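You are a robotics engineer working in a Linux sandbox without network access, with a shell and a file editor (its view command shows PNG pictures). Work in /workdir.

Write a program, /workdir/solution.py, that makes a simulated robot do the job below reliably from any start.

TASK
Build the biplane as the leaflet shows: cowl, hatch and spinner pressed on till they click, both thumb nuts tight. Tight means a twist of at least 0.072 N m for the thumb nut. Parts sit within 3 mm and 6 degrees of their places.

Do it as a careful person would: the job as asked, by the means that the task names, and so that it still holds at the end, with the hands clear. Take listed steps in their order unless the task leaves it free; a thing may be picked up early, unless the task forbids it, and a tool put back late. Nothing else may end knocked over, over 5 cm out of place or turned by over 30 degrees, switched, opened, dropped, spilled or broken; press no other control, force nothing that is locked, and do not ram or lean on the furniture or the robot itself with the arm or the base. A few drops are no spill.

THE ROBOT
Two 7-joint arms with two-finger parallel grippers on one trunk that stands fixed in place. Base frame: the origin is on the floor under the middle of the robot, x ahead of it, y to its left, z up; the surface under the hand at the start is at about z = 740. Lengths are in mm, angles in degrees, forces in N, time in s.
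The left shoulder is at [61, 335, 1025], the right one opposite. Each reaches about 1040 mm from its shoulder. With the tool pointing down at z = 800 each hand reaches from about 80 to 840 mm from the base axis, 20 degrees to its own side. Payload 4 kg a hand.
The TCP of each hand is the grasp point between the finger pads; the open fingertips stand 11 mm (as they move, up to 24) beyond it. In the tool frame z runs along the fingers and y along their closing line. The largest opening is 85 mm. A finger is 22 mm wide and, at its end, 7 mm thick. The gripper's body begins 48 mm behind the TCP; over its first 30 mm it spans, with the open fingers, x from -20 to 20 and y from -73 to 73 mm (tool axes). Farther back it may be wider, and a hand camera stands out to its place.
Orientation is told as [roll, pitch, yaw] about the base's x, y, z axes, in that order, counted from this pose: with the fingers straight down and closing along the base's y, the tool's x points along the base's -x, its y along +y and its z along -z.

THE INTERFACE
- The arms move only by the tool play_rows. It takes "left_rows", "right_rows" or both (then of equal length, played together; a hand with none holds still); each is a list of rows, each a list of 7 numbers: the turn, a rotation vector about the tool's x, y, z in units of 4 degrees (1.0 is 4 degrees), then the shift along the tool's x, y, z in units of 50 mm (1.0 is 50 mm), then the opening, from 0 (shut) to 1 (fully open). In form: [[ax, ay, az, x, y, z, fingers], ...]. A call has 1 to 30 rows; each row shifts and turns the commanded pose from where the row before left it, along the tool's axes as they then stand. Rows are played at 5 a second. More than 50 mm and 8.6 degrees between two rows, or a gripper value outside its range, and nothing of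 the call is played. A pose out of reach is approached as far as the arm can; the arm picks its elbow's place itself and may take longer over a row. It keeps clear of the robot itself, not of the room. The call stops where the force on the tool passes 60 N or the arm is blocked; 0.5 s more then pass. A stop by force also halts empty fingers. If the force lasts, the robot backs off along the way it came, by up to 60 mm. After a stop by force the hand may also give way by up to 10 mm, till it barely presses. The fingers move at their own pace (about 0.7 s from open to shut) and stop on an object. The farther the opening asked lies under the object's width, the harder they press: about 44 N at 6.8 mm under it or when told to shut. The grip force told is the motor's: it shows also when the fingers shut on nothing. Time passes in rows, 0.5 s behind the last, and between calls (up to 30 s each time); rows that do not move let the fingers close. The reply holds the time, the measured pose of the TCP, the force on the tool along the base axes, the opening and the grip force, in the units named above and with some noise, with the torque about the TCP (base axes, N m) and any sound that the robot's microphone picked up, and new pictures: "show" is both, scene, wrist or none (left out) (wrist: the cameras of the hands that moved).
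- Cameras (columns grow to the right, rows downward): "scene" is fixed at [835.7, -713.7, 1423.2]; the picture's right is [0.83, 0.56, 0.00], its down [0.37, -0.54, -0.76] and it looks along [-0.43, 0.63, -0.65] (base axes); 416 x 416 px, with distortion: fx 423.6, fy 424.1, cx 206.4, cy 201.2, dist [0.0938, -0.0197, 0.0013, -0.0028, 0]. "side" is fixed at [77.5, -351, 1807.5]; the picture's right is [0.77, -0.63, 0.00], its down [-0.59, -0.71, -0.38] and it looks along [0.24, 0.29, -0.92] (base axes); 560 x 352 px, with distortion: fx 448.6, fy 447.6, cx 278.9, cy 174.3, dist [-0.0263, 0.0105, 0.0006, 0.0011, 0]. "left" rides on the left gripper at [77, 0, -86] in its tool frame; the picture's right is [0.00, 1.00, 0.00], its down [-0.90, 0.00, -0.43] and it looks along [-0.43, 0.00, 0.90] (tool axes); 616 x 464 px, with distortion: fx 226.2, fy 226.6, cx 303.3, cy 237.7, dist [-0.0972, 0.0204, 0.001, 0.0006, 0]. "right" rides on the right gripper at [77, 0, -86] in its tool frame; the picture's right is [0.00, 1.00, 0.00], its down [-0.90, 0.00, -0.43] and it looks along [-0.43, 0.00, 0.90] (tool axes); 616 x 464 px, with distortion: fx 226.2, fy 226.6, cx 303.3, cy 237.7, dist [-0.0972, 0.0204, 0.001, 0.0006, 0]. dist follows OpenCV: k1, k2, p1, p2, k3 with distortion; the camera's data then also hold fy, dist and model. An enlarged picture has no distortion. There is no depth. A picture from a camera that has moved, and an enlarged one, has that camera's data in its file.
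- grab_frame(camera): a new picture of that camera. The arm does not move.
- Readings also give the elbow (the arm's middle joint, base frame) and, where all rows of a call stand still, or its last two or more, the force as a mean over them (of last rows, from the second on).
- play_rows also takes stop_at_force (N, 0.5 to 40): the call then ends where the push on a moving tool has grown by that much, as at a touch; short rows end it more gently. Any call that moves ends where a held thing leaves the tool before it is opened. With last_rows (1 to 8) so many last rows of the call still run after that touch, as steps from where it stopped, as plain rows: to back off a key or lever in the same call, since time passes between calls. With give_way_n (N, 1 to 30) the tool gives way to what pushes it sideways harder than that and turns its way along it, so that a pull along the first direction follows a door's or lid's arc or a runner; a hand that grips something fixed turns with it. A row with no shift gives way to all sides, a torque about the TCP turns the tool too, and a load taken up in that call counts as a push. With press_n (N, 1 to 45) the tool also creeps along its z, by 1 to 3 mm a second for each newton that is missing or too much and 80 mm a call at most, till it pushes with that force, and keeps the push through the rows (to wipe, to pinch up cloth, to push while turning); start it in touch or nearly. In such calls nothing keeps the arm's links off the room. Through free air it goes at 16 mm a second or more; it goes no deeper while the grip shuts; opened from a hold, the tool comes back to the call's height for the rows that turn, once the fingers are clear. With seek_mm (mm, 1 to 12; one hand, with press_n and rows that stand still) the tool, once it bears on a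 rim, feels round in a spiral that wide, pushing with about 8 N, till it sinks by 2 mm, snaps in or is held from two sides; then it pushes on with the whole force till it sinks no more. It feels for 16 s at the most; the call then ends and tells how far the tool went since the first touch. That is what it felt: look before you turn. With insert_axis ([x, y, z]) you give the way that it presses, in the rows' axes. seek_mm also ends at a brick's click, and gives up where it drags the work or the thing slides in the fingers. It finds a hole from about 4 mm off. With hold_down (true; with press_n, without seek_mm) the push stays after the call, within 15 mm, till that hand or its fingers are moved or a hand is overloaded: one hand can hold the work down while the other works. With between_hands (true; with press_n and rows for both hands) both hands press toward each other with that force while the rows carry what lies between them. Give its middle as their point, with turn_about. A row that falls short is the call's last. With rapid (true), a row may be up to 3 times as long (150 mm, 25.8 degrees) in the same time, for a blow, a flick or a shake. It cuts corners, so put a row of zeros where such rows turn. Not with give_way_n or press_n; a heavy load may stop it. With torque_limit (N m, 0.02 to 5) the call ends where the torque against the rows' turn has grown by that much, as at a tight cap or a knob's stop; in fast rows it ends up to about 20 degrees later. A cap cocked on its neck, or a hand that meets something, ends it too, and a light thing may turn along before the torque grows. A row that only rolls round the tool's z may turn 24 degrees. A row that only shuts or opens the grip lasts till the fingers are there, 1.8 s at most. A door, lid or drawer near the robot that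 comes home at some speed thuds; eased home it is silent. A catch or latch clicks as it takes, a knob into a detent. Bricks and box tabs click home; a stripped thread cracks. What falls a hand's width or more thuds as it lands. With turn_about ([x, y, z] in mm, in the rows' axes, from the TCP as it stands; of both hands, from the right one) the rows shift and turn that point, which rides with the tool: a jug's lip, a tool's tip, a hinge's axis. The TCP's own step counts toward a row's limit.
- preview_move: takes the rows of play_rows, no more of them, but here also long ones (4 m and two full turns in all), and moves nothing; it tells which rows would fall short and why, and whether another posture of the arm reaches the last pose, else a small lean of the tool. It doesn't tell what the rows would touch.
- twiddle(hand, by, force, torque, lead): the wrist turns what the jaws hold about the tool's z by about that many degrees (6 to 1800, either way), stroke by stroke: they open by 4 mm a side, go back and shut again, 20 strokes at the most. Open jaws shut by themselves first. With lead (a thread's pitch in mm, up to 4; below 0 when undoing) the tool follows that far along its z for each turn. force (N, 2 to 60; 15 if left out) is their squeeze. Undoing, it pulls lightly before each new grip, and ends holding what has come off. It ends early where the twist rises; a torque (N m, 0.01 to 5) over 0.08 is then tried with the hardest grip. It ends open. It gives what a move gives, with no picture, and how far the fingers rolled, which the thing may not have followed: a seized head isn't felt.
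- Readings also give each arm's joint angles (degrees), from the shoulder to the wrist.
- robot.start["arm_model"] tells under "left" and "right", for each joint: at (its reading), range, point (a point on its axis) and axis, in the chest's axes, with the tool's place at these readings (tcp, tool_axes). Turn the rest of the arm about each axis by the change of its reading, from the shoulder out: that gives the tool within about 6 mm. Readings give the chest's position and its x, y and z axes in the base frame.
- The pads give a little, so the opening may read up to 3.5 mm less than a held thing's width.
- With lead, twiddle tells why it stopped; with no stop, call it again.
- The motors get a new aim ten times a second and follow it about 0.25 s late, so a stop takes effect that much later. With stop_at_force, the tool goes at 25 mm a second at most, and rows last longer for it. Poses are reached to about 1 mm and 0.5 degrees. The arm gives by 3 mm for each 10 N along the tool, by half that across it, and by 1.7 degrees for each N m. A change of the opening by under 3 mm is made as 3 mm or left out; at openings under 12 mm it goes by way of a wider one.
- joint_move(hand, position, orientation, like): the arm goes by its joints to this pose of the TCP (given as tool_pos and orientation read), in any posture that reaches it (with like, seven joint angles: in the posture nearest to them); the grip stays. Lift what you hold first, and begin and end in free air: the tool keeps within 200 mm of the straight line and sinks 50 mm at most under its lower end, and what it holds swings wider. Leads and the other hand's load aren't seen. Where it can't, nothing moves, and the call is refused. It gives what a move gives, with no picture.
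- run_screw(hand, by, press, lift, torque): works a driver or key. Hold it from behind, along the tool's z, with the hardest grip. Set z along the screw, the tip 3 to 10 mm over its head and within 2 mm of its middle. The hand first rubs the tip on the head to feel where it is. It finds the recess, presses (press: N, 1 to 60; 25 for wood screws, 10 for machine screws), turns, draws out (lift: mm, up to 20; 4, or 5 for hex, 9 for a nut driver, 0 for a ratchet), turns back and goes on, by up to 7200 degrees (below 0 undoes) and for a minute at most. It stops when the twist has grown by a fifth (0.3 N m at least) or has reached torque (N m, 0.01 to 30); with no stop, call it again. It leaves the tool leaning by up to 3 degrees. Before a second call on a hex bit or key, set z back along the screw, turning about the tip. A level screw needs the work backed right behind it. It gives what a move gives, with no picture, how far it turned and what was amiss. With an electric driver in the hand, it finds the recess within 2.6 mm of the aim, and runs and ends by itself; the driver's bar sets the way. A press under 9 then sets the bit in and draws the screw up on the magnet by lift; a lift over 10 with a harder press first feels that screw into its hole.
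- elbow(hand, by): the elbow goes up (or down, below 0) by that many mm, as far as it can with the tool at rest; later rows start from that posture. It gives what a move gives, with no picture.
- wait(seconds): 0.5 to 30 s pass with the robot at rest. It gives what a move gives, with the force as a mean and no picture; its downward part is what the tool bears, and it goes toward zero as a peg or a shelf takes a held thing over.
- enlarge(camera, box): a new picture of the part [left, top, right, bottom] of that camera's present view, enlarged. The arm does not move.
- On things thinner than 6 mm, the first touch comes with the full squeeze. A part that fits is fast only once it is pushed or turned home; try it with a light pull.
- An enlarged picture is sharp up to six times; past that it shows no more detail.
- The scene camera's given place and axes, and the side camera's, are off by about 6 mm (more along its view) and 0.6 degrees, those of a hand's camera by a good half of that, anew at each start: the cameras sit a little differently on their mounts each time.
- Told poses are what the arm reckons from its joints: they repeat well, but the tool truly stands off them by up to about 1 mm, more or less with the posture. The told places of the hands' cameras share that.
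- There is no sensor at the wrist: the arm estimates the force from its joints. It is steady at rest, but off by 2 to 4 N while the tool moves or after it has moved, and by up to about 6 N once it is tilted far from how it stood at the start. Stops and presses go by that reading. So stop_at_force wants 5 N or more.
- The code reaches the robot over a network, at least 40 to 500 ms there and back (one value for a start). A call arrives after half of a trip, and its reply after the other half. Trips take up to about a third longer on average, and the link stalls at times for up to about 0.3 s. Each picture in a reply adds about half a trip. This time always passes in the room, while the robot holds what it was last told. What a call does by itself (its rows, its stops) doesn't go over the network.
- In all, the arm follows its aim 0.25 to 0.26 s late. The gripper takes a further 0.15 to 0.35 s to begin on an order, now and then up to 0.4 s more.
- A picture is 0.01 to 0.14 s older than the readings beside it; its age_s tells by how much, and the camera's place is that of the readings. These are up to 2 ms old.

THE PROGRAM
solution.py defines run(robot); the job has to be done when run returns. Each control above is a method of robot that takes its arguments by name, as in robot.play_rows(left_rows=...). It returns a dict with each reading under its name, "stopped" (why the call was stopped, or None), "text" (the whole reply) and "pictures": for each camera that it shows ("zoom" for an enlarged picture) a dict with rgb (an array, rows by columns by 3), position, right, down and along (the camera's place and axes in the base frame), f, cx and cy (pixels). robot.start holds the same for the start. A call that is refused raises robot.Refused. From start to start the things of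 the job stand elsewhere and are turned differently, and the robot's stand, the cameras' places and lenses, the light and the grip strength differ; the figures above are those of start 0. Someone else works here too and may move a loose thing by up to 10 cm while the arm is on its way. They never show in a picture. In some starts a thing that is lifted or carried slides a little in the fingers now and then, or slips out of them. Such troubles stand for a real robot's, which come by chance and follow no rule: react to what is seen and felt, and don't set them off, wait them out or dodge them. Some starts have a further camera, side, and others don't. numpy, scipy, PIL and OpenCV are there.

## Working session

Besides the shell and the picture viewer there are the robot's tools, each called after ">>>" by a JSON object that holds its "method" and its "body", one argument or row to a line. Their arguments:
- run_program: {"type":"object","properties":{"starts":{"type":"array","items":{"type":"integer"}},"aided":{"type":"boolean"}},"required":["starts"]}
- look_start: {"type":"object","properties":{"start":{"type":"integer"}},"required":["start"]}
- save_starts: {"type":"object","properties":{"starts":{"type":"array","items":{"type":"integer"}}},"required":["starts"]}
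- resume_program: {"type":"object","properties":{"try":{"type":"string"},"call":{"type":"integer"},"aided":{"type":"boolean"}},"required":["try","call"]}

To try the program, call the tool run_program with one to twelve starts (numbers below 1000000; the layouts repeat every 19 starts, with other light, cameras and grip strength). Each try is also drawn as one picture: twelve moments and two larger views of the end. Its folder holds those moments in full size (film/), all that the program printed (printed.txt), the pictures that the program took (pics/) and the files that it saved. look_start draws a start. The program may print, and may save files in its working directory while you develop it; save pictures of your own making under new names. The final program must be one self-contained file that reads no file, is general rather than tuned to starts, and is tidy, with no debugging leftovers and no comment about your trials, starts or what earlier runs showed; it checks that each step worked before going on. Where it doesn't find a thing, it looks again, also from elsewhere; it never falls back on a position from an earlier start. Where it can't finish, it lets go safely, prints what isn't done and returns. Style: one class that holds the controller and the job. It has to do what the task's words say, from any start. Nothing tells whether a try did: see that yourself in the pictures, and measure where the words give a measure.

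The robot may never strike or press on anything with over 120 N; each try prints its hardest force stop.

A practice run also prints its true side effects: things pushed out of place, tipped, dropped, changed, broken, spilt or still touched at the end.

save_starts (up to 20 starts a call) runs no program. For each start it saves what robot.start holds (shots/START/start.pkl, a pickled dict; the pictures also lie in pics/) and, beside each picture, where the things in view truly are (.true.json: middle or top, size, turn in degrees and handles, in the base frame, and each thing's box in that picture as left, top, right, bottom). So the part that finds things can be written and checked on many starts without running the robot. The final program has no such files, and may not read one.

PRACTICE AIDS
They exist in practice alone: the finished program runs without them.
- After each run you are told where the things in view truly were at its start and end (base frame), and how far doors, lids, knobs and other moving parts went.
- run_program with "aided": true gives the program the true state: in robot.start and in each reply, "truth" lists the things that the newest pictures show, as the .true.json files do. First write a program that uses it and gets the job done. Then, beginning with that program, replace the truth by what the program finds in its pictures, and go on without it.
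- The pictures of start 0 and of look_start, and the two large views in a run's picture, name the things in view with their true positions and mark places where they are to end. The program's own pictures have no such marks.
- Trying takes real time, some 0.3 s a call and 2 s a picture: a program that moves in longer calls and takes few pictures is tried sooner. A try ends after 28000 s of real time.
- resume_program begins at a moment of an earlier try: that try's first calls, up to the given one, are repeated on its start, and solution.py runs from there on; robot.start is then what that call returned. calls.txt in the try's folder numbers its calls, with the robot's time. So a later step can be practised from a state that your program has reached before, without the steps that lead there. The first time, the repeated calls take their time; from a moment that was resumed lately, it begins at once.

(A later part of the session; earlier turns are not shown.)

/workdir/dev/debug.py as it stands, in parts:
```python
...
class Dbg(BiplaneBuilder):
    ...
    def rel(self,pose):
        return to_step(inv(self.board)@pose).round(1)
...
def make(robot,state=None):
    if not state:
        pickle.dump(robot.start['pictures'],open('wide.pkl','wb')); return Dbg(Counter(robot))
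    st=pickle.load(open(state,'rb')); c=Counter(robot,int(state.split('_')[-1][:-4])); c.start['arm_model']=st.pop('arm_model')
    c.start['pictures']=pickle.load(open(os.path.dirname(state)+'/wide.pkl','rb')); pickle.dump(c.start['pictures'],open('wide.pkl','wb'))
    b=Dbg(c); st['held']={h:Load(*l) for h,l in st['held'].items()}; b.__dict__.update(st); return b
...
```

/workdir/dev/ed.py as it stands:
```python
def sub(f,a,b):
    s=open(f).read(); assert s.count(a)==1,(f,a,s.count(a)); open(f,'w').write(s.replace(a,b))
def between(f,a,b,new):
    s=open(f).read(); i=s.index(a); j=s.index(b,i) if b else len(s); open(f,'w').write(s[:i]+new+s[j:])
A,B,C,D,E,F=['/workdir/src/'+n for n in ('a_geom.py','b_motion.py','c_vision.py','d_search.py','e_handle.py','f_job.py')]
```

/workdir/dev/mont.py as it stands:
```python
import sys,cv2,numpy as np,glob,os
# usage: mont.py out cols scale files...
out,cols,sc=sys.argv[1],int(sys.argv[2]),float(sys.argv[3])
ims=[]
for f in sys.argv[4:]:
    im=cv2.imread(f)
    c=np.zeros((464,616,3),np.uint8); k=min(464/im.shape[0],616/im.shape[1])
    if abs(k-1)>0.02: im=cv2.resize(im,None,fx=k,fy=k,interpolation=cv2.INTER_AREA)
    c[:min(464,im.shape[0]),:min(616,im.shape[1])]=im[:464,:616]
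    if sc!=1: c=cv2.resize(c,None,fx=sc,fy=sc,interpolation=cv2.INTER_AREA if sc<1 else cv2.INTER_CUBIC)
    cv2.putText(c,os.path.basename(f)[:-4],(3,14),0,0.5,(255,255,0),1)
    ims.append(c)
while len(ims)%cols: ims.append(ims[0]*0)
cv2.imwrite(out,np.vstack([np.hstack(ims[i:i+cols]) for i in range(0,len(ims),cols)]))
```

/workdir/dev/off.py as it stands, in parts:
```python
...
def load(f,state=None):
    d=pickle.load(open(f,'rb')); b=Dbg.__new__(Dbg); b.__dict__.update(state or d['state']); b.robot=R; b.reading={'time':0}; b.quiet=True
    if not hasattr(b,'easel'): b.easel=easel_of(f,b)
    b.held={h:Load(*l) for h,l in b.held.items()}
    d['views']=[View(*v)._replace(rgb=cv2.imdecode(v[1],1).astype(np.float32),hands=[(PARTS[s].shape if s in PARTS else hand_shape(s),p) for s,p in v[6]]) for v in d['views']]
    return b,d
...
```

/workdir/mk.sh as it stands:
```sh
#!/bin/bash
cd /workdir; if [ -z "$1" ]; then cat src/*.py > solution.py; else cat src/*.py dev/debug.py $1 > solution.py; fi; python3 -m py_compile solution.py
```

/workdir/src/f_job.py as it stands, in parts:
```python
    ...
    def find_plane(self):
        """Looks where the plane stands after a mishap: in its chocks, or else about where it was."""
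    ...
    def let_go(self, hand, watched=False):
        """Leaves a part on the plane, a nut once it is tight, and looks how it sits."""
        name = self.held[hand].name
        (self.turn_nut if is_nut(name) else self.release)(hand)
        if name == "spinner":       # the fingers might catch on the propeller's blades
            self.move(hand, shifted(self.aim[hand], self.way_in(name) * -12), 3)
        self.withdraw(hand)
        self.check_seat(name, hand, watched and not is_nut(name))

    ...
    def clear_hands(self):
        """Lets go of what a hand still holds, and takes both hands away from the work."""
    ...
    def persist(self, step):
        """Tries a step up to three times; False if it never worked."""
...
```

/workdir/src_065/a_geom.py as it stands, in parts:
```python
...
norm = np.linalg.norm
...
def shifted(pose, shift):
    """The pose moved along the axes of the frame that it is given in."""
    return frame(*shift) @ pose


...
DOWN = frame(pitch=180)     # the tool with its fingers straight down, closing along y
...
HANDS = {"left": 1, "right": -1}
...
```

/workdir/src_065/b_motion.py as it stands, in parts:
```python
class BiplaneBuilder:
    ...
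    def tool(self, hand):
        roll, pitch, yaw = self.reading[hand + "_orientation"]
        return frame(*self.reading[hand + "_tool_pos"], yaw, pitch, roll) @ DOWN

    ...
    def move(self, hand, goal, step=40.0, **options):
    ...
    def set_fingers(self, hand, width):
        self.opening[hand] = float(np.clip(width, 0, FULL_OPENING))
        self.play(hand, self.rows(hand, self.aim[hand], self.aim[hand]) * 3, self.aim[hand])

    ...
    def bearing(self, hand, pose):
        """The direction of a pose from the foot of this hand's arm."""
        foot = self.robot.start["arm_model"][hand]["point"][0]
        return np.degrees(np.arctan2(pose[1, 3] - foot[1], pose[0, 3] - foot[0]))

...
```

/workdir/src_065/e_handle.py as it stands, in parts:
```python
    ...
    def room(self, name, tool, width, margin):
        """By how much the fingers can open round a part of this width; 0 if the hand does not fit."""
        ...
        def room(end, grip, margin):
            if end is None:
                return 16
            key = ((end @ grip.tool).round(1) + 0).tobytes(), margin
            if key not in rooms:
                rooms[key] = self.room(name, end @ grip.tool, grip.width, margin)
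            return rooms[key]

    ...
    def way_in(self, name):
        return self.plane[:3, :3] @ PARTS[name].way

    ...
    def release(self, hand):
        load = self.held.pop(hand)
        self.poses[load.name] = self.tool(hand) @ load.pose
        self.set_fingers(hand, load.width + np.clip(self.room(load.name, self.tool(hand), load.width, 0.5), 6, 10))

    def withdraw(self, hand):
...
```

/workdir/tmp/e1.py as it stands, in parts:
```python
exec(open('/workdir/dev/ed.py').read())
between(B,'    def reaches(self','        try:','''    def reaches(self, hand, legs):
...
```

```bash
cd /workdir && cut -c1-140 runs/066_start274/log.txt | head -8; tail -24 runs/066_start274/calls.txt | tr '\n' ';'; python3 dev/mont.py tmp/m.png 3 0.8 runs/065_start274/f110_motor_0.jpg runs/065_start274/f111_motor_0.jpg runs/065_start274/f108_motor_0.jpg runs/065_start274/f105_spinner_0.jpg runs/065_start274/f100_spinner_0.jpg $(ls runs/066_start274/f001*_0.jpg); cat > dev/r5.py <<'E'
exec(open('/workdir/dev/off.py').read())
for n in ('109_spinner','110_motor'):
    b,d=load(f'runs/065_start274/f{n}.pkl'); print(n,b.rel(b.aim['left']@DOWN), b.opening)
E
python3 dev/r5.py
```

```text
[745s c428] fingers left 27.9 -> 28.1 0.0
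[758s c433] fingers right 91.2 -> 85.2 0.1
[780s c445] fit1 fuselage 0.27 doubt 0.40 d [-2.0, 7.0, 0.1, 0.0, -0.0, 1.3]
[780s c445] fit2 fuselage 0.26 doubt 0.28 d [-1.8, 0.0, 0.0, 0.0, -0.0, 0.3]
[780s c445] fit3 fuselage 0.33 doubt 0.28 d [7.2, 7.5, 0.8, 0.1, -0.4, 2.1]
[780s c445] fit4 fuselage 0.34 doubt 0.24 d [1.6, 0.9, 0.3, 0.3, -0.8, -0.6]
[780s c445] fit5 fuselage 0.24 doubt 0.33 d [-4.1, 20.8, 1.4, -3.6, -0.3, 2.8]
[780s c445] fit6 fuselage 0.25 doubt 0.34 d [0.5, 1.0, 0.4, 0.1, -0.4, -0.2]
426 742.1 s enlarge;427 742.6 s enlarge;428 744.6 s play_rows;429 746.8 s play_rows;430 747.1 s preview_move;431 754.0 s play_rows;432 756.5 s play_rows;433 757.9 s play_rows;434 760.0 s play_rows;435 760.4 s preview_move;436 763.2 s play_rows;437 763.6 s preview_move;438 770.4 s play_rows;439 772.7 s play_rows;440 774.2 s wait;441 774.5 s enlarge;442 775.0 s preview_move;443 778.3 s play_rows;444 779.7 s wait;445 780.0 s enlarge;446 786.0 s preview_move;447 792.5 s play_rows;448 793.8 s wait;449 794.2 s enlarge;109_spinner [-1.182e+02 -1.000e-01  6.690e+01  1.000e-01  1.490e+01 -0.000e+00] {'left': 0.0, 'right': 85.0}
110_motor [-8.860e+01 -7.000e-01  1.098e+02 -1.000e-01  1.380e+01 -1.000e-01] {'left': 22.0, 'right': 85.0}
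```

View /workdir/tmp/m.png

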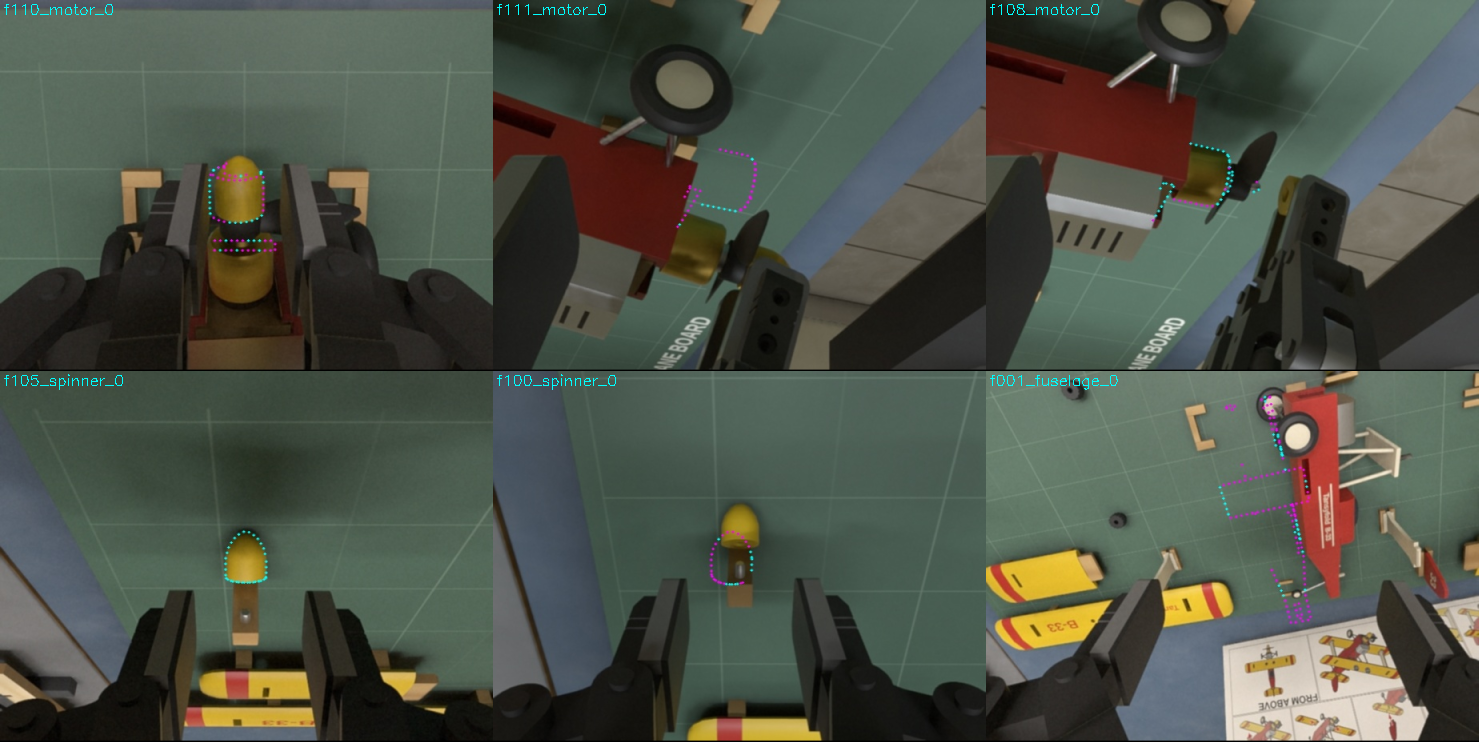

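```bash
cd /workdir && python3 - <<'E'
exec(open('/workdir/dev/ed.py').read())
sub(F,'''        if name == "spinner":       # the fingers might catch on the propeller's blades
            self.move(hand, shifted(self.aim[hand], self.way_in(name) * -12), 3)
''','')
sub(E,'''        load = self.held.pop(hand)
        self.poses[load.name] = self.tool(hand) @ load.pose
        self.set_fingers(hand, load.width + np.clip(self.room(load.name, self.tool(hand), load.width, 0.5), 6, 10))
''','''        name, held, width = self.held.pop(hand)
        self.poses[name] = self.tool(hand) @ held
        self.set_fingers(hand, width + np.clip(self.room(name, self.tool(hand), width, 0.5), 6, 10))
        if name == "spinner" and norm((self.poses[name] - self.poses["propeller"])[:3, 3]) < 20:
            self.move(hand, shifted(self.aim[hand], self.way_in(name) * -12), 3)      # the fingers clear the blades
''')
import pickle
d=pickle.load(open('runs/065_start274/f109_spinner.pkl','rb'))
s=dict(d['state']); s['arm_model']=pickle.load(open('runs/065_start274/state_340.pkl','rb'))['arm_model']
print(list(s['held']), s['mounted'], s['fast'])
pickle.dump(s,open('runs/065_start274/state_422.pkl','wb'))
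E
sed -n 420,425p runs/065_start274/calls.txt
cat > dev/r4.py <<'E'
def run(robot):
    b=make(robot,'/workdir/runs/065_start274/state_422.pkl'); b.aim={h:b.tool(h) for h in HANDS}; b.tried=[]; b.fast=True
    b.let_go('left',True); b.mounted.append('spinner'); b.clear_hands(); b.persist(b.level_propeller); b.clear_hands(); b.find_plane()
E
awk 'length>120' src/*.py; ./mk.sh dev/r4.py
```

```text
['left'] ['battery', 'receiver', 'hatch', 'cowl', 'motor', 'propeller'] False
420 734.1 s play_rows
421 735.2 s play_rows
422 736.4 s play_rows
423 738.2 s play_rows
424 740.4 s play_rows
425 741.7 s wait
```

>>> {"method": "resume_program", "body": {
  "try": "065_start274",
  "call": 422
}}

```text
start 274: the program ran to its end; ended at 830 s after 45 calls; force stops 0; side effects: none; picture: runs/067_start274/film.png
truly, at the start (base frame, mm): lower wing middle [643.0, 331.0, 768.0], turned -90.0 degrees; lower wing middle [563.0, -261.0, 768.0], turned -90.0 degrees; wing strut middle [576.0, 170.0, 799.0], turned -90.0 degrees; wing strut middle [576.0, -100.0, 799.0], turned -90.0 degrees; upper wing middle [643.0, -205.0, 768.0], turned -90.0 degrees; tailplane middle [564.0, 340.0, 766.0], turned -90.0 degrees; tail fin middle [646.0, 214.0, 781.0], turned -90.0 degrees; micro receiver middle [331.0, 244.0, 762.0], turned 57.0 degrees; two-cell battery middle [378.0, -260.0, 764.0], turned 170.0 degrees; nose motor middle [437.0, 270.0, 768.0], turned -90.0 degrees; small propeller middle [459.0, 370.0, 782.0], turned -90.0 degrees; thumb nut middle [369.0, -129.0, 758.0], turned -152.0 degrees; thumb nut middle [510.0, -143.0, 758.0], turned -171.0 degrees; top cowl middle [370.0, 189.0, 761.0], turned -66.0 degrees; canopy hatch middle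 [450.0, -110.0, 766.0], turned -63.0 degrees; spinner cone middle [419.0, -305.0, 781.0], turned -90.0 degrees
truly, at the end (base frame, mm): lower wing middle [643.0, 331.0, 768.0], turned -90.0 degrees; lower wing middle [563.0, -261.0, 768.0], turned -90.0 degrees; wing strut middle [576.0, 170.0, 799.0], turned -90.0 degrees; wing strut middle [576.0, -100.0, 799.0], turned -90.0 degrees; upper wing middle [643.0, -205.0, 768.0], turned -90.0 degrees; tailplane middle [564.0, 340.0, 766.0], turned -90.0 degrees; tail fin middle [646.0, 214.0, 781.0], turned -90.0 degrees; micro receiver middle [442.0, 35.0, 816.0], turned -90.0 degrees; two-cell battery middle [545.0, 35.0, 814.0], turned 90.0 degrees; nose motor middle [402.0, 34.0, 797.0], turned -90.0 degrees; small propeller middle [390.0, 34.0, 796.0], turned -89.0 degrees; thumb nut middle [369.0, -129.0, 758.0], turned -152.0 degrees; thumb nut middle [510.0, -143.0, 758.0], turned -171.0 degrees; top cowl middle [442.0, 35.0, 822.0], turned -90.0 degrees; canopy hatch middle [545.0, 35.0, 826.0], turned -90.0 degrees; spinner cone middle [377.0, 34.0, 797.0], turned -90.0 degrees
```

```bash
cd /workdir && sed 's/np.float64//g' runs/067_start274/log.txt | cut -c1-130 | grep -v "fuselage" ; grep fuselage runs/067_start274/log.txt | head -2; cp -r src src_068 && ./mk.sh && python3 -m pyflakes solution.py 2>/dev/null; wc -l solution.py
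```

```text
[736s c422] RELEASE spinner rel seat [2.4, -0.8, 0.7, -0.1, -0.8, -0.2]
[738s c423] fingers left 22.0 -> 21.9 0.1
[744s c428] fit1 motor 0.87 doubt 0.20 d [2.0, -0.6, 0.3, 0.0, -0.1, -0.1]
[744s c428] fit2 motor 0.94 doubt 0.89 d [1.7, 1.0, 0.1, -0.0, 0.0, 0.1]
[744s c428] fit3 motor 0.95 doubt 0.82 d [-0.0, 0.7, 0.3, -0.0, -0.0, 0.1]
[744s c428] fit4 spinner 0.96 doubt 0.12 d [-0.5, -0.1, 0.5, 0.0, 1.1, 0.5]
[746s c429] fingers left 27.9 -> 28.1 0.2
[760s c434] fingers right 91.2 -> 85.2 0.0
[777s c442] prop5 motor [(0.91)] [(0.71, 4.0), (0.69, 3.9), (0.67, 3.9), (0.65, 5.0), (0.42, 79.3)]
[777s c442] ROLL 3.88 left seat [-85.9, -1.5, 44.7, 0.1, -1.4, 0.0]
[799s c453] prop6 motor [(0.93)] [(0.68, -0.8), (0.67, -0.9), (0.67, -0.9), (0.38, -23.6), (0.36, -61.9)]
[799s c453] ROLL -0.94 left seat [-85.9, -1.6, 44.9, 0.1, -1.5, 0.0]
[801s c454] fingers left 91.2 -> 85.2 0.0
[830s c467] PLANE [0.3, -0.8, 0.0, 0.0, 0.0, 0.0] True
[830s c467] fit7 fuselage 0.93 doubt 0.10 d [0.3, -0.8, 0.9, 0.1, 0.2, 0.0]
[830s c467] fit8 fuselage 0.93 doubt 0.10 d [-0.0, -0.0, 0.1, -0.0, 0.0, 0.0]
2328 solution.py
```

>>> {"method": "run_program", "body": {
  "starts": [1024,1025,1026,1027,1028,1029,1030,1031,1032,1034,1036,1037]
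}}

```text
start 1024: the program ran to its end; ended at 1477 s after 766 calls; force stops 0; side effects: none; picture: runs/068_start1024/film.png
truly, at the start (base frame, mm): lower wing middle [593.0, 282.0, 768.0], turned -90.0 degrees; lower wing middle [513.0, -311.0, 768.0], turned -90.0 degrees; wing strut middle [526.0, 120.0, 799.0], turned -90.0 degrees; wing strut middle [526.0, -150.0, 799.0], turned -90.0 degrees; upper wing middle [593.0, -255.0, 768.0], turned -90.0 degrees; tailplane middle [514.0, 290.0, 766.0], turned -90.0 degrees; tail fin middle [595.0, 164.0, 781.0], turned -90.0 degrees; micro receiver middle [356.0, -105.0, 762.0], turned 58.0 degrees; two-cell battery middle [382.0, -177.0, 764.0], turned -82.0 degrees; nose motor middle [387.0, 220.0, 768.0], turned -90.0 degrees; small propeller middle [409.0, 320.0, 782.0], turned -90.0 degrees; thumb nut middle [315.0, -376.0, 758.0], turned -162.0 degrees; thumb nut middle [338.0, -284.0, 758.0], turned 111.0 degrees; top cowl middle [296.0, -91.0, 761.0], turned 30.0 degrees; canopy hatch middle [308.0, -200.0, 766.0], turned -127.0 degrees; spinner cone middle [369.0, -355.0, 781.0], turned -90.0 degrees
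truly, at the end (base frame, mm): lower wing middle [435.0, 64.0, 779.0], turned -90.0 degrees; lower wing middle [436.0, -90.0, 780.0], turned -90.0 degrees; wing strut middle [430.0, 96.0, 822.0], turned -90.0 degrees; wing strut middle [431.0, -122.0, 823.0], turned -90.0 degrees; upper wing middle [436.0, -13.0, 868.0], turned -90.0 degrees; tailplane middle [593.0, -12.0, 815.0], turned -90.0 degrees; tail fin middle [598.0, -11.0, 835.0], turned -90.0 degrees; micro receiver middle [391.0, -13.0, 815.0], turned -90.0 degrees; two-cell battery middle [494.0, -12.0, 813.0], turned -90.0 degrees; nose motor middle [351.0, -13.0, 796.0], turned -90.0 degrees; small propeller middle [339.0, -13.0, 795.0], turned -89.0 degrees; thumb nut middle [430.0, 11.0, 878.0], turned 168.0 degrees; thumb nut middle [430.0, -37.0, 879.0], turned 83.0 degrees; top cowl middle [391.0, -13.0, 821.0], turned -90.0 degrees; canopy hatch middle [494.0, -12.0, 826.0], turned 90.0 degrees; spinner cone middle [325.0, -14.0, 795.0], turned -90.0 degrees
The biplane is built.

start 1025: the program ran to its end; ended at 1794 s after 851 calls; force stops 0; side effects: none; picture: runs/068_start1025/film.png
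truly, at the start (base frame, mm): lower wing middle [593.0, 281.0, 768.0], turned -90.0 degrees; lower wing middle [513.0, -311.0, 768.0], turned -90.0 degrees; wing strut middle [526.0, 120.0, 799.0], turned -90.0 degrees; wing strut middle [526.0, -150.0, 799.0], turned -90.0 degrees; upper wing middle [593.0, -255.0, 768.0], turned -90.0 degrees; tailplane middle [514.0, 290.0, 766.0], turned -90.0 degrees; tail fin middle [596.0, 164.0, 781.0], turned -90.0 degrees; micro receiver middle [458.0, 173.0, 762.0], turned -38.0 degrees; two-cell battery middle [505.0, -198.0, 764.0], turned -18.0 degrees; nose motor middle [387.0, 220.0, 768.0], turned -90.0 degrees; small propeller middle [409.0, 320.0, 782.0], turned -90.0 degrees; thumb nut middle [288.0, -223.0, 758.0], turned 56.0 degrees; thumb nut middle [439.0, -185.0, 758.0], turned 12.0 degrees; top cowl middle [531.0, 400.0, 759.0], turned 147.0 degrees; canopy hatch middle [348.0, -172.0, 766.0], turned -112.0 degrees; spinner cone middle [369.0, -355.0, 781.0], turned -90.0 degrees
truly, at the end (base frame, mm): lower wing middle [434.0, 62.0, 779.0], turned -90.0 degrees; lower wing middle [435.0, -91.0, 779.0], turned -90.0 degrees; wing strut middle [429.0, 94.0, 822.0], turned -90.0 degrees; wing strut middle [431.0, -123.0, 822.0], turned -90.0 degrees; upper wing middle [435.0, -14.0, 868.0], turned -90.0 degrees; tailplane middle [593.0, -13.0, 814.0], turned -90.0 degrees; tail fin middle [598.0, -13.0, 834.0], turned -89.0 degrees; micro receiver middle [391.0, -15.0, 815.0], turned -90.0 degrees; two-cell battery middle [493.0, -14.0, 813.0], turned -90.0 degrees; nose motor middle [350.0, -15.0, 796.0], turned -90.0 degrees; small propeller middle [338.0, -15.0, 795.0], turned -90.0 degrees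; thumb nut middle [429.0, 10.0, 878.0], turned 19.0 degrees; thumb nut middle [430.0, -38.0, 878.0], turned -80.0 degrees; top cowl middle [391.0, -15.0, 821.0], turned 90.0 degrees; canopy hatch middle [494.0, -14.0, 826.0], turned 91.0 degrees; spinner cone middle [325.0, -15.0, 795.0], turned -90.0 degrees
The biplane is built.

start 1026: the program ran to its end; ended at 1777 s after 858 calls; force stops 0; side effects: none; picture: runs/068_start1026/film.png
truly, at the start (base frame, mm): lower wing middle [543.0, 232.0, 768.0], turned -90.0 degrees; lower wing middle [463.0, -361.0, 768.0], turned -90.0 degrees; wing strut middle [476.0, 70.0, 799.0], turned -90.0 degrees; wing strut middle [476.0, -200.0, 799.0], turned -90.0 degrees; upper wing middle [543.0, -305.0, 768.0], turned -90.0 degrees; tailplane middle [464.0, 240.0, 766.0], turned -90.0 degrees; tail fin middle [545.0, 114.0, 781.0], turned -90.0 degrees; micro receiver middle [249.0, 130.0, 762.0], turned 160.0 degrees; two-cell battery middle [358.0, -392.0, 764.0], turned -167.0 degrees; nose motor middle [337.0, 170.0, 768.0], turned -90.0 degrees; small propeller middle [359.0, 270.0, 782.0], turned -90.0 degrees; thumb nut middle [276.0, -262.0, 758.0], turned 121.0 degrees; thumb nut middle [285.0, -307.0, 758.0], turned 47.0 degrees; top cowl middle [555.0, 23.0, 761.0], turned -97.0 degrees; canopy hatch middle [378.0, -231.0, 766.0], turned -68.0 degrees; spinner cone middle [319.0, -405.0, 781.0], turned -90.0 degrees
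truly, at the end (base frame, mm): lower wing middle [383.0, 13.0, 779.0], turned -89.0 degrees; lower wing middle [386.0, -140.0, 779.0], turned -89.0 degrees; wing strut middle [378.0, 45.0, 822.0], turned -89.0 degrees; wing strut middle [381.0, -173.0, 822.0], turned -89.0 degrees; upper wing middle [385.0, -64.0, 868.0], turned -89.0 degrees; tailplane middle [543.0, -62.0, 814.0], turned -89.0 degrees; tail fin middle [548.0, -62.0, 834.0], turned -89.0 degrees; micro receiver middle [341.0, -64.0, 815.0], turned 91.0 degrees; two-cell battery middle [444.0, -63.0, 813.0], turned 91.0 degrees; nose motor middle [300.0, -64.0, 796.0], turned -89.0 degrees; small propeller middle [288.0, -64.0, 795.0], turned -89.0 degrees; thumb nut middle [379.0, -40.0, 878.0], turned 77.0 degrees; thumb nut middle [380.0, -88.0, 878.0], turned 179.0 degrees; top cowl middle [340.0, -64.0, 821.0], turned 90.0 degrees; canopy hatch middle [443.0, -63.0, 826.0], turned -90.0 degrees; spinner cone middle [275.0, -64.0, 795.0], turned -89.0 degrees
battery: the battery is not where it was
The biplane is built.

start 1027: the program ran to its end; ended at 1856 s after 769 calls; force stops 0; side effects: none; picture: runs/068_start1027/film.png
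truly, at the start (base frame, mm): lower wing middle [593.0, 282.0, 768.0], turned -90.0 degrees; lower wing middle [513.0, -311.0, 768.0], turned -90.0 degrees; wing strut middle [526.0, 120.0, 799.0], turned -90.0 degrees; wing strut middle [526.0, -150.0, 799.0], turned -90.0 degrees; upper wing middle [593.0, -255.0, 768.0], turned -90.0 degrees; tailplane middle [514.0, 290.0, 766.0], turned -90.0 degrees; tail fin middle [595.0, 164.0, 781.0], turned -90.0 degrees; micro receiver middle [367.0, 322.0, 762.0], turned -94.0 degrees; two-cell battery middle [310.0, -184.0, 764.0], turned -42.0 degrees; nose motor middle [387.0, 220.0, 768.0], turned -90.0 degrees; small propeller middle [409.0, 320.0, 782.0], turned -90.0 degrees; thumb nut middle [458.0, -301.0, 758.0], turned 127.0 degrees; thumb nut middle [408.0, -364.0, 758.0], turned 174.0 degrees; top cowl middle [347.0, -110.0, 761.0], turned 33.0 degrees; canopy hatch middle [389.0, -184.0, 766.0], turned -116.0 degrees; spinner cone middle [369.0, -355.0, 781.0], turned -90.0 degrees
truly, at the end (base frame, mm): lower wing middle [435.0, 63.0, 779.0], turned -90.0 degrees; lower wing middle [435.0, -90.0, 780.0], turned -90.0 degrees; wing strut middle [430.0, 96.0, 822.0], turned -90.0 degrees; wing strut middle [431.0, -122.0, 823.0], turned -90.0 degrees; upper wing middle [435.0, -13.0, 868.0], turned -90.0 degrees; tailplane middle [593.0, -11.0, 814.0], turned -89.0 degrees; tail fin middle [598.0, -11.0, 834.0], turned -89.0 degrees; micro receiver middle [391.0, -13.0, 815.0], turned 91.0 degrees; two-cell battery middle [494.0, -12.0, 813.0], turned -89.0 degrees; nose motor middle [350.0, -14.0, 796.0], turned -89.0 degrees; small propeller middle [338.0, -14.0, 795.0], turned -89.0 degrees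; thumb nut middle [430.0, -37.0, 879.0], turned 123.0 degrees; thumb nut middle [430.0, 11.0, 878.0], turned 9.0 degrees; top cowl middle [391.0, -14.0, 821.0], turned -89.0 degrees; canopy hatch middle [494.0, -12.0, 826.0], turned 91.0 degrees; spinner cone middle [325.0, -14.0, 795.0], turned -89.0 degrees
The biplane is built.

start 1028: the program ran to its end; ended at 1772 s after 811 calls; force stops 0; side effects: none; picture: runs/068_start1028/film.png
truly, at the start (base frame, mm): lower wing middle [593.0, 232.0, 768.0], turned -90.0 degrees; lower wing middle [513.0, -361.0, 768.0], turned -90.0 degrees; wing strut middle [526.0, 70.0, 799.0], turned -90.0 degrees; wing strut middle [526.0, -200.0, 799.0], turned -90.0 degrees; upper wing middle [593.0, -305.0, 768.0], turned -90.0 degrees; tailplane middle [514.0, 240.0, 766.0], turned -90.0 degrees; tail fin middle [595.0, 114.0, 781.0], turned -90.0 degrees; micro receiver middle [464.0, 243.0, 762.0], turned -99.0 degrees; two-cell battery middle [445.0, -238.0, 764.0], turned 111.0 degrees; nose motor middle [387.0, 170.0, 768.0], turned -90.0 degrees; small propeller middle [409.0, 270.0, 782.0], turned -90.0 degrees; thumb nut middle [500.0, -244.0, 758.0], turned 62.0 degrees; thumb nut middle [295.0, -221.0, 758.0], turned 51.0 degrees; top cowl middle [525.0, 143.0, 761.0], turned -97.0 degrees; canopy hatch middle [326.0, -342.0, 766.0], turned -170.0 degrees; spinner cone middle [369.0, -405.0, 781.0], turned -90.0 degrees
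truly, at the end (base frame, mm): lower wing middle [435.0, 14.0, 779.0], turned -90.0 degrees; lower wing middle [437.0, -139.0, 780.0], turned -89.0 degrees; wing strut middle [430.0, 46.0, 822.0], turned -90.0 degrees; wing strut middle [433.0, -171.0, 823.0], turned -90.0 degrees; upper wing middle [436.0, -62.0, 868.0], turned -90.0 degrees; tailplane middle [593.0, -60.0, 815.0], turned -89.0 degrees; tail fin middle [599.0, -60.0, 835.0], turned -89.0 degrees; micro receiver middle [392.0, -63.0, 815.0], turned 91.0 degrees; two-cell battery middle [495.0, -62.0, 813.0], turned 91.0 degrees; nose motor middle [351.0, -64.0, 796.0], turned -89.0 degrees; small propeller middle [339.0, -64.0, 796.0], turned -89.0 degrees; thumb nut middle [431.0, -86.0, 879.0], turned -38.0 degrees; thumb nut middle [430.0, -38.0, 879.0], turned -4.0 degrees; top cowl middle [391.0, -63.0, 822.0], turned 91.0 degrees; canopy hatch middle [494.0, -62.0, 826.0], turned 91.0 degrees; spinner cone middle [326.0, -64.0, 796.0], turned -89.0 degrees
The biplane is built.

start 1029: the program ran to its end; ended at 1969 s after 866 calls; force stops 0; side effects: none; picture: runs/068_start1029/film.png
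truly, at the start (base frame, mm): lower wing middle [593.0, 332.0, 768.0], turned -90.0 degrees; lower wing middle [513.0, -261.0, 768.0], turned -90.0 degrees; wing strut middle [526.0, 170.0, 799.0], turned -90.0 degrees; wing strut middle [526.0, -100.0, 799.0], turned -90.0 degrees; upper wing middle [593.0, -205.0, 768.0], turned -90.0 degrees; tailplane middle [514.0, 340.0, 766.0], turned -90.0 degrees; tail fin middle [595.0, 214.0, 781.0], turned -90.0 degrees; micro receiver middle [367.0, 323.0, 762.0], turned 7.0 degrees; two-cell battery middle [466.0, -109.0, 764.0], turned -52.0 degrees; nose motor middle [387.0, 270.0, 768.0], turned -90.0 degrees; small propeller middle [409.0, 370.0, 782.0], turned -90.0 degrees; thumb nut middle [332.0, -195.0, 758.0], turned -56.0 degrees; thumb nut middle [369.0, -325.0, 758.0], turned 12.0 degrees; top cowl middle [330.0, 90.0, 761.0], turned -98.0 degrees; canopy hatch middle [393.0, -157.0, 766.0], turned -158.0 degrees; spinner cone middle [369.0, -305.0, 781.0], turned -90.0 degrees
truly, at the end (base frame, mm): lower wing middle [434.0, 113.0, 779.0], turned -91.0 degrees; lower wing middle [433.0, -41.0, 780.0], turned -91.0 degrees; wing strut middle [429.0, 145.0, 822.0], turned -91.0 degrees; wing strut middle [427.0, -73.0, 823.0], turned -91.0 degrees; upper wing middle [433.0, 36.0, 868.0], turned -91.0 degrees; tailplane middle [592.0, 34.0, 815.0], turned -90.0 degrees; tail fin middle [597.0, 34.0, 834.0], turned -90.0 degrees; micro receiver middle [390.0, 36.0, 815.0], turned -90.0 degrees; two-cell battery middle [492.0, 36.0, 813.0], turned -90.0 degrees; nose motor middle [349.0, 36.0, 796.0], turned -90.0 degrees; small propeller middle [337.0, 36.0, 795.0], turned -90.0 degrees; thumb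 nut middle [429.0, 60.0, 878.0], turned -144.0 degrees; thumb nut middle [429.0, 12.0, 879.0], turned 93.0 degrees; top cowl middle [390.0, 36.0, 821.0], turned -90.0 degrees; canopy hatch middle [493.0, 35.0, 826.0], turned 90.0 degrees; spinner cone middle [324.0, 36.0, 795.0], turned -91.0 degrees
battery: the fingers missed the battery
The biplane is built.

start 1030: the program ran to its end; ended at 1208 s after 656 calls; force stops 0; side effects: none; picture: runs/068_start1030/film.png
truly, at the start (base frame, mm): lower wing middle [593.0, 431.0, 768.0], turned -90.0 degrees; lower wing middle [513.0, -161.0, 768.0], turned -90.0 degrees; wing strut middle [526.0, 270.0, 799.0], turned -90.0 degrees; wing strut middle [526.0, 0.0, 799.0], turned -90.0 degrees; upper wing middle [593.0, -105.0, 768.0], turned -90.0 degrees; tailplane middle [514.0, 440.0, 766.0], turned -90.0 degrees; tail fin middle [596.0, 314.0, 781.0], turned -90.0 degrees; micro receiver middle [279.0, 226.0, 762.0], turned -15.0 degrees; two-cell battery middle [423.0, -78.0, 764.0], turned 139.0 degrees; nose motor middle [387.0, 370.0, 768.0], turned -90.0 degrees; small propeller middle [409.0, 470.0, 782.0], turned -90.0 degrees; thumb nut middle [252.0, -63.0, 746.0], turned 169.0 degrees; thumb nut middle [469.0, -48.0, 758.0], turned -7.0 degrees; top cowl middle [447.0, 533.0, 761.0], turned -117.0 degrees; canopy hatch middle [317.0, -166.0, 766.0], turned 100.0 degrees; spinner cone middle [369.0, -205.0, 781.0], turned -90.0 degrees
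truly, at the end (base frame, mm): lower wing middle [593.0, 431.0, 768.0], turned -90.0 degrees; lower wing middle [513.0, -161.0, 768.0], turned -90.0 degrees; wing strut middle [526.0, 270.0, 799.0], turned -90.0 degrees; wing strut middle [526.0, 0.0, 799.0], turned -90.0 degrees; upper wing middle [593.0, -105.0, 768.0], turned -90.0 degrees; tailplane middle [514.0, 440.0, 766.0], turned -90.0 degrees; tail fin middle [596.0, 314.0, 781.0], turned -90.0 degrees; micro receiver middle [391.0, 136.0, 815.0], turned -90.0 degrees; two-cell battery middle [493.0, 136.0, 813.0], turned 90.0 degrees; nose motor middle [350.0, 136.0, 796.0], turned -90.0 degrees; small propeller middle [509.0, -350.0, 744.0], turned 9.0 degrees; thumb nut middle [252.0, -63.0, 746.0], turned 169.0 degrees; thumb nut middle [469.0, -48.0, 758.0], turned -7.0 degrees; top cowl middle [391.0, 136.0, 821.0], turned 90.0 degrees; canopy hatch middle [494.0, 136.0, 826.0], turned 90.0 degrees; spinner cone middle [368.0, -205.0, 780.0], turned -90.0 degrees
propeller: the propeller slipped out of the fingers
propeller: the propeller slipped out of the fingers
The propeller is not to be found.
Not done: propeller, spinner, tailplane, fin, left wing, right wing, left strut, right strut, upper wing, left nut, right nut

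start 1031: the program ran to its end; ended at 1576 s after 807 calls; force stops 0; side effects: none; picture: runs/068_start1031/film.png
truly, at the start (base frame, mm): lower wing middle [543.0, 331.0, 768.0], turned -90.0 degrees; lower wing middle [463.0, -261.0, 768.0], turned -90.0 degrees; wing strut middle [476.0, 170.0, 799.0], turned -90.0 degrees; wing strut middle [476.0, -100.0, 799.0], turned -90.0 degrees; upper wing middle [543.0, -205.0, 768.0], turned -90.0 degrees; tailplane middle [464.0, 340.0, 766.0], turned -90.0 degrees; tail fin middle [546.0, 214.0, 781.0], turned -90.0 degrees; micro receiver middle [246.0, 133.0, 762.0], turned -151.0 degrees; two-cell battery middle [348.0, -123.0, 764.0], turned -121.0 degrees; nose motor middle [337.0, 270.0, 768.0], turned -90.0 degrees; small propeller middle [359.0, 370.0, 782.0], turned -90.0 degrees; thumb nut middle [297.0, -298.0, 758.0], turned -140.0 degrees; thumb nut middle [253.0, -305.0, 758.0], turned 144.0 degrees; top cowl middle [274.0, 286.0, 761.0], turned 4.0 degrees; canopy hatch middle [248.0, -225.0, 766.0], turned -142.0 degrees; spinner cone middle [319.0, -305.0, 781.0], turned -90.0 degrees
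truly, at the end (base frame, mm): lower wing middle [385.0, 112.0, 779.0], turned -90.0 degrees; lower wing middle [385.0, -41.0, 779.0], turned -90.0 degrees; wing strut middle [380.0, 145.0, 822.0], turned -90.0 degrees; wing strut middle [381.0, -73.0, 822.0], turned -90.0 degrees; upper wing middle [385.0, 36.0, 868.0], turned -90.0 degrees; tailplane middle [543.0, 36.0, 814.0], turned -90.0 degrees; tail fin middle [548.0, 37.0, 834.0], turned -90.0 degrees; micro receiver middle [341.0, 35.0, 815.0], turned 90.0 degrees; two-cell battery middle [444.0, 36.0, 813.0], turned 90.0 degrees; nose motor middle [300.0, 35.0, 796.0], turned -90.0 degrees; small propeller middle [288.0, 35.0, 795.0], turned -90.0 degrees; thumb nut middle [380.0, 60.0, 878.0], turned 175.0 degrees; thumb nut middle [380.0, 12.0, 878.0], turned 56.0 degrees; top cowl middle [341.0, 36.0, 821.0], turned -90.0 degrees; canopy hatch middle [444.0, 36.0, 826.0], turned 90.0 degrees; spinner cone middle [275.0, 35.0, 795.0], turned -90.0 degrees
The biplane is built.

start 1032: the program ran to its end; ended at 1720 s after 863 calls; force stops 0; side effects: none; picture: runs/068_start1032/film.png
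truly, at the start (base frame, mm): lower wing middle [643.0, 332.0, 768.0], turned -90.0 degrees; lower wing middle [563.0, -261.0, 768.0], turned -90.0 degrees; wing strut middle [576.0, 170.0, 799.0], turned -90.0 degrees; wing strut middle [576.0, -100.0, 799.0], turned -90.0 degrees; upper wing middle [643.0, -205.0, 768.0], turned -90.0 degrees; tailplane middle [564.0, 340.0, 766.0], turned -90.0 degrees; tail fin middle [645.0, 214.0, 781.0], turned -90.0 degrees; micro receiver middle [484.0, 351.0, 762.0], turned -180.0 degrees; two-cell battery middle [495.0, -244.0, 764.0], turned 165.0 degrees; nose motor middle [437.0, 270.0, 768.0], turned -90.0 degrees; small propeller middle [459.0, 370.0, 782.0], turned -90.0 degrees; thumb nut middle [531.0, -132.0, 758.0], turned 178.0 degrees; thumb nut middle [577.0, -146.0, 758.0], turned 142.0 degrees; top cowl middle [338.0, -45.0, 761.0], turned 53.0 degrees; canopy hatch middle [366.0, -197.0, 766.0], turned -116.0 degrees; spinner cone middle [419.0, -305.0, 781.0], turned -90.0 degrees
truly, at the end (base frame, mm): lower wing middle [484.0, 113.0, 779.0], turned -90.0 degrees; lower wing middle [485.0, -40.0, 779.0], turned -90.0 degrees; wing strut middle [479.0, 145.0, 822.0], turned -90.0 degrees; wing strut middle [481.0, -72.0, 822.0], turned -90.0 degrees; upper wing middle [485.0, 37.0, 868.0], turned -90.0 degrees; tailplane middle [643.0, 38.0, 814.0], turned -90.0 degrees; tail fin middle [648.0, 38.0, 834.0], turned -90.0 degrees; micro receiver middle [441.0, 36.0, 815.0], turned 90.0 degrees; two-cell battery middle [543.0, 37.0, 813.0], turned 90.0 degrees; nose motor middle [400.0, 37.0, 796.0], turned -90.0 degrees; small propeller middle [388.0, 37.0, 795.0], turned -90.0 degrees; thumb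 nut middle [479.0, 61.0, 878.0], turned 140.0 degrees; thumb nut middle [480.0, 13.0, 878.0], turned -112.0 degrees; top cowl middle [440.0, 37.0, 821.0], turned -90.0 degrees; canopy hatch middle [543.0, 37.0, 826.0], turned 90.0 degrees; spinner cone middle [375.0, 37.0, 795.0], turned -90.0 degrees
The biplane is built.

start 1034: the program ran to its end; ended at 1651 s after 857 calls; force stops 0; side effects: none; picture: runs/068_start1034/film.png
truly, at the start (base frame, mm): lower wing middle [643.0, 332.0, 768.0], turned -90.0 degrees; lower wing middle [563.0, -261.0, 768.0], turned -90.0 degrees; wing strut middle [576.0, 170.0, 799.0], turned -90.0 degrees; wing strut middle [576.0, -100.0, 799.0], turned -90.0 degrees; upper wing middle [643.0, -205.0, 768.0], turned -90.0 degrees; tailplane middle [564.0, 340.0, 766.0], turned -90.0 degrees; tail fin middle [645.0, 214.0, 781.0], turned -90.0 degrees; micro receiver middle [331.0, 244.0, 762.0], turned 57.0 degrees; two-cell battery middle [378.0, -260.0, 764.0], turned 170.0 degrees; nose motor middle [437.0, 270.0, 768.0], turned -90.0 degrees; small propeller middle [459.0, 370.0, 782.0], turned -90.0 degrees; thumb nut middle [369.0, -129.0, 758.0], turned -152.0 degrees; thumb nut middle [510.0, -143.0, 758.0], turned -171.0 degrees; top cowl middle [370.0, 189.0, 761.0], turned -66.0 degrees; canopy hatch middle [450.0, -110.0, 766.0], turned -63.0 degrees; spinner cone middle [419.0, -305.0, 781.0], turned -90.0 degrees
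truly, at the end (base frame, mm): lower wing middle [484.0, 114.0, 779.0], turned -89.0 degrees; lower wing middle [487.0, -40.0, 780.0], turned -88.0 degrees; wing strut middle [479.0, 146.0, 822.0], turned -89.0 degrees; wing strut middle [483.0, -71.0, 823.0], turned -89.0 degrees; upper wing middle [486.0, 38.0, 868.0], turned -89.0 degrees; tailplane middle [643.0, 39.0, 815.0], turned -90.0 degrees; tail fin middle [649.0, 40.0, 835.0], turned -89.0 degrees; micro receiver middle [442.0, 37.0, 815.0], turned -90.0 degrees; two-cell battery middle [544.0, 39.0, 813.0], turned 91.0 degrees; nose motor middle [401.0, 37.0, 796.0], turned -89.0 degrees; small propeller middle [389.0, 37.0, 795.0], turned -89.0 degrees; thumb nut middle [480.0, 62.0, 879.0], turned -33.0 degrees; thumb nut middle [481.0, 14.0, 879.0], turned 158.0 degrees; top cowl middle [441.0, 37.0, 821.0], turned -90.0 degrees; canopy hatch middle [544.0, 38.0, 826.0], turned -89.0 degrees; spinner cone middle [376.0, 37.0, 796.0], turned -89.0 degrees
upper wing: the upper wing does not sit in its place
The biplane is built.

start 1036: the program ran to its end; ended at 1526 s after 831 calls; force stops 0; side effects: none; picture: runs/068_start1036/film.png
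truly, at the start (base frame, mm): lower wing middle [743.0, 331.0, 768.0], turned -90.0 degrees; lower wing middle [663.0, -261.0, 768.0], turned -90.0 degrees; wing strut middle [676.0, 170.0, 799.0], turned -90.0 degrees; wing strut middle [676.0, -100.0, 799.0], turned -90.0 degrees; upper wing middle [743.0, -205.0, 768.0], turned -90.0 degrees; tailplane middle [664.0, 340.0, 766.0], turned -90.0 degrees; tail fin middle [746.0, 214.0, 781.0], turned -90.0 degrees; micro receiver middle [453.0, 335.0, 762.0], turned -71.0 degrees; two-cell battery middle [544.0, -219.0, 764.0], turned 99.0 degrees; nose motor middle [537.0, 270.0, 768.0], turned -90.0 degrees; small propeller middle [559.0, 370.0, 782.0], turned -90.0 degrees; thumb nut middle [490.0, -198.0, 758.0], turned -64.0 degrees; thumb nut middle [453.0, -116.0, 758.0], turned -145.0 degrees; top cowl middle [439.0, -34.0, 761.0], turned -14.0 degrees; canopy hatch middle [436.0, -276.0, 766.0], turned -14.0 degrees; spinner cone middle [519.0, -305.0, 781.0], turned -90.0 degrees
truly, at the end (base frame, mm): lower wing middle [584.0, 114.0, 779.0], turned -89.0 degrees; lower wing middle [585.0, -40.0, 779.0], turned -89.0 degrees; wing strut middle [579.0, 145.0, 822.0], turned -90.0 degrees; wing strut middle [581.0, -72.0, 822.0], turned -90.0 degrees; upper wing middle [585.0, 36.0, 868.0], turned -90.0 degrees; tailplane middle [743.0, 39.0, 814.0], turned -89.0 degrees; tail fin middle [748.0, 38.0, 834.0], turned -90.0 degrees; micro receiver middle [541.0, 36.0, 815.0], turned -89.0 degrees; two-cell battery middle [644.0, 38.0, 813.0], turned 91.0 degrees; nose motor middle [500.0, 36.0, 796.0], turned -89.0 degrees; small propeller middle [488.0, 36.0, 795.0], turned -89.0 degrees; thumb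 nut middle [580.0, 13.0, 878.0], turned -135.0 degrees; thumb nut middle [579.0, 61.0, 878.0], turned 173.0 degrees; top cowl middle [541.0, 37.0, 821.0], turned -90.0 degrees; canopy hatch middle [644.0, 38.0, 826.0], turned -89.0 degrees; spinner cone middle [475.0, 36.0, 795.0], turned -89.0 degrees
The biplane is built.

start 1037: the program ran to its end; ended at 2039 s after 911 calls; force stops 0; side effects: none; picture: runs/068_start1037/film.png
truly, at the start (base frame, mm): lower wing middle [543.0, 331.0, 768.0], turned -90.0 degrees; lower wing middle [463.0, -261.0, 768.0], turned -90.0 degrees; wing strut middle [476.0, 170.0, 799.0], turned -90.0 degrees; wing strut middle [476.0, -100.0, 799.0], turned -90.0 degrees; upper wing middle [543.0, -205.0, 768.0], turned -90.0 degrees; tailplane middle [464.0, 340.0, 766.0], turned -90.0 degrees; tail fin middle [546.0, 214.0, 781.0], turned -90.0 degrees; micro receiver middle [402.0, 363.0, 762.0], turned -84.0 degrees; two-cell battery middle [277.0, -244.0, 764.0], turned 69.0 degrees; nose motor middle [337.0, 270.0, 768.0], turned -90.0 degrees; small propeller middle [359.0, 370.0, 782.0], turned -90.0 degrees; thumb nut middle [200.0, -291.0, 746.0], turned 159.0 degrees; thumb nut middle [383.0, -107.0, 758.0], turned -26.0 degrees; top cowl middle [265.0, 174.0, 761.0], turned -17.0 degrees; canopy hatch middle [282.0, -177.0, 766.0], turned 115.0 degrees; spinner cone middle [319.0, -305.0, 781.0], turned -90.0 degrees
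truly, at the end (base frame, mm): lower wing middle [385.0, 111.0, 779.0], turned -90.0 degrees; lower wing middle [385.0, -41.0, 780.0], turned -90.0 degrees; wing strut middle [381.0, 144.0, 822.0], turned -90.0 degrees; wing strut middle [381.0, -73.0, 822.0], turned -90.0 degrees; upper wing middle [385.0, 36.0, 868.0], turned -90.0 degrees; tailplane middle [543.0, 35.0, 814.0], turned -91.0 degrees; tail fin middle [548.0, 36.0, 834.0], turned -90.0 degrees; micro receiver middle [341.0, 35.0, 815.0], turned -90.0 degrees; two-cell battery middle [444.0, 35.0, 813.0], turned -90.0 degrees; nose motor middle [300.0, 34.0, 796.0], turned -90.0 degrees; small propeller middle [288.0, 34.0, 795.0], turned -90.0 degrees; thumb nut middle [380.0, 11.0, 878.0], turned 164.0 degrees; thumb nut middle [380.0, 59.0, 878.0], turned -20.0 degrees; top cowl middle [341.0, 35.0, 821.0], turned -90.0 degrees; canopy hatch middle [444.0, 35.0, 826.0], turned 90.0 degrees; spinner cone middle [275.0, 34.0, 795.0], turned -90.0 degrees
The biplane is built.
```

```bash
cd /workdir && ls && cat mk.sh && diff -rq src src_068; wc -l solution.py; python3 -m py_compile solution.py && echo ok; grep -n "open(\|truth\|imwrite\|np.save\|pickle" solution.py | head; ls runs/068_start1030; cat runs/068_start1030/printed.txt | tail -40
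```

```text
__pycache__
dev
mk.sh
pics
runs
shots
solution.py
src
src_033
src_040
src_041
src_042
src_045
src_051
src_054
src_056
src_057
src_060
src_063
src_065
src_068
start0
tmp
#!/bin/bash
cd /workdir; if [ -z "$1" ]; then cat src/*.py > solution.py; else cat src/*.py dev/debug.py $1 > solution.py; fi; python3 -m py_compile solution.py
2328 solution.py
ok
calls.txt
film
film.png
pics
printed.txt
solution.py
propeller: the propeller slipped out of the fingers
propeller: the propeller slipped out of the fingers
The propeller is not to be found.
Not done: propeller, spinner, tailplane, fin, left wing, right wing, left strut, right strut, upper wing, left nut, right nut
```

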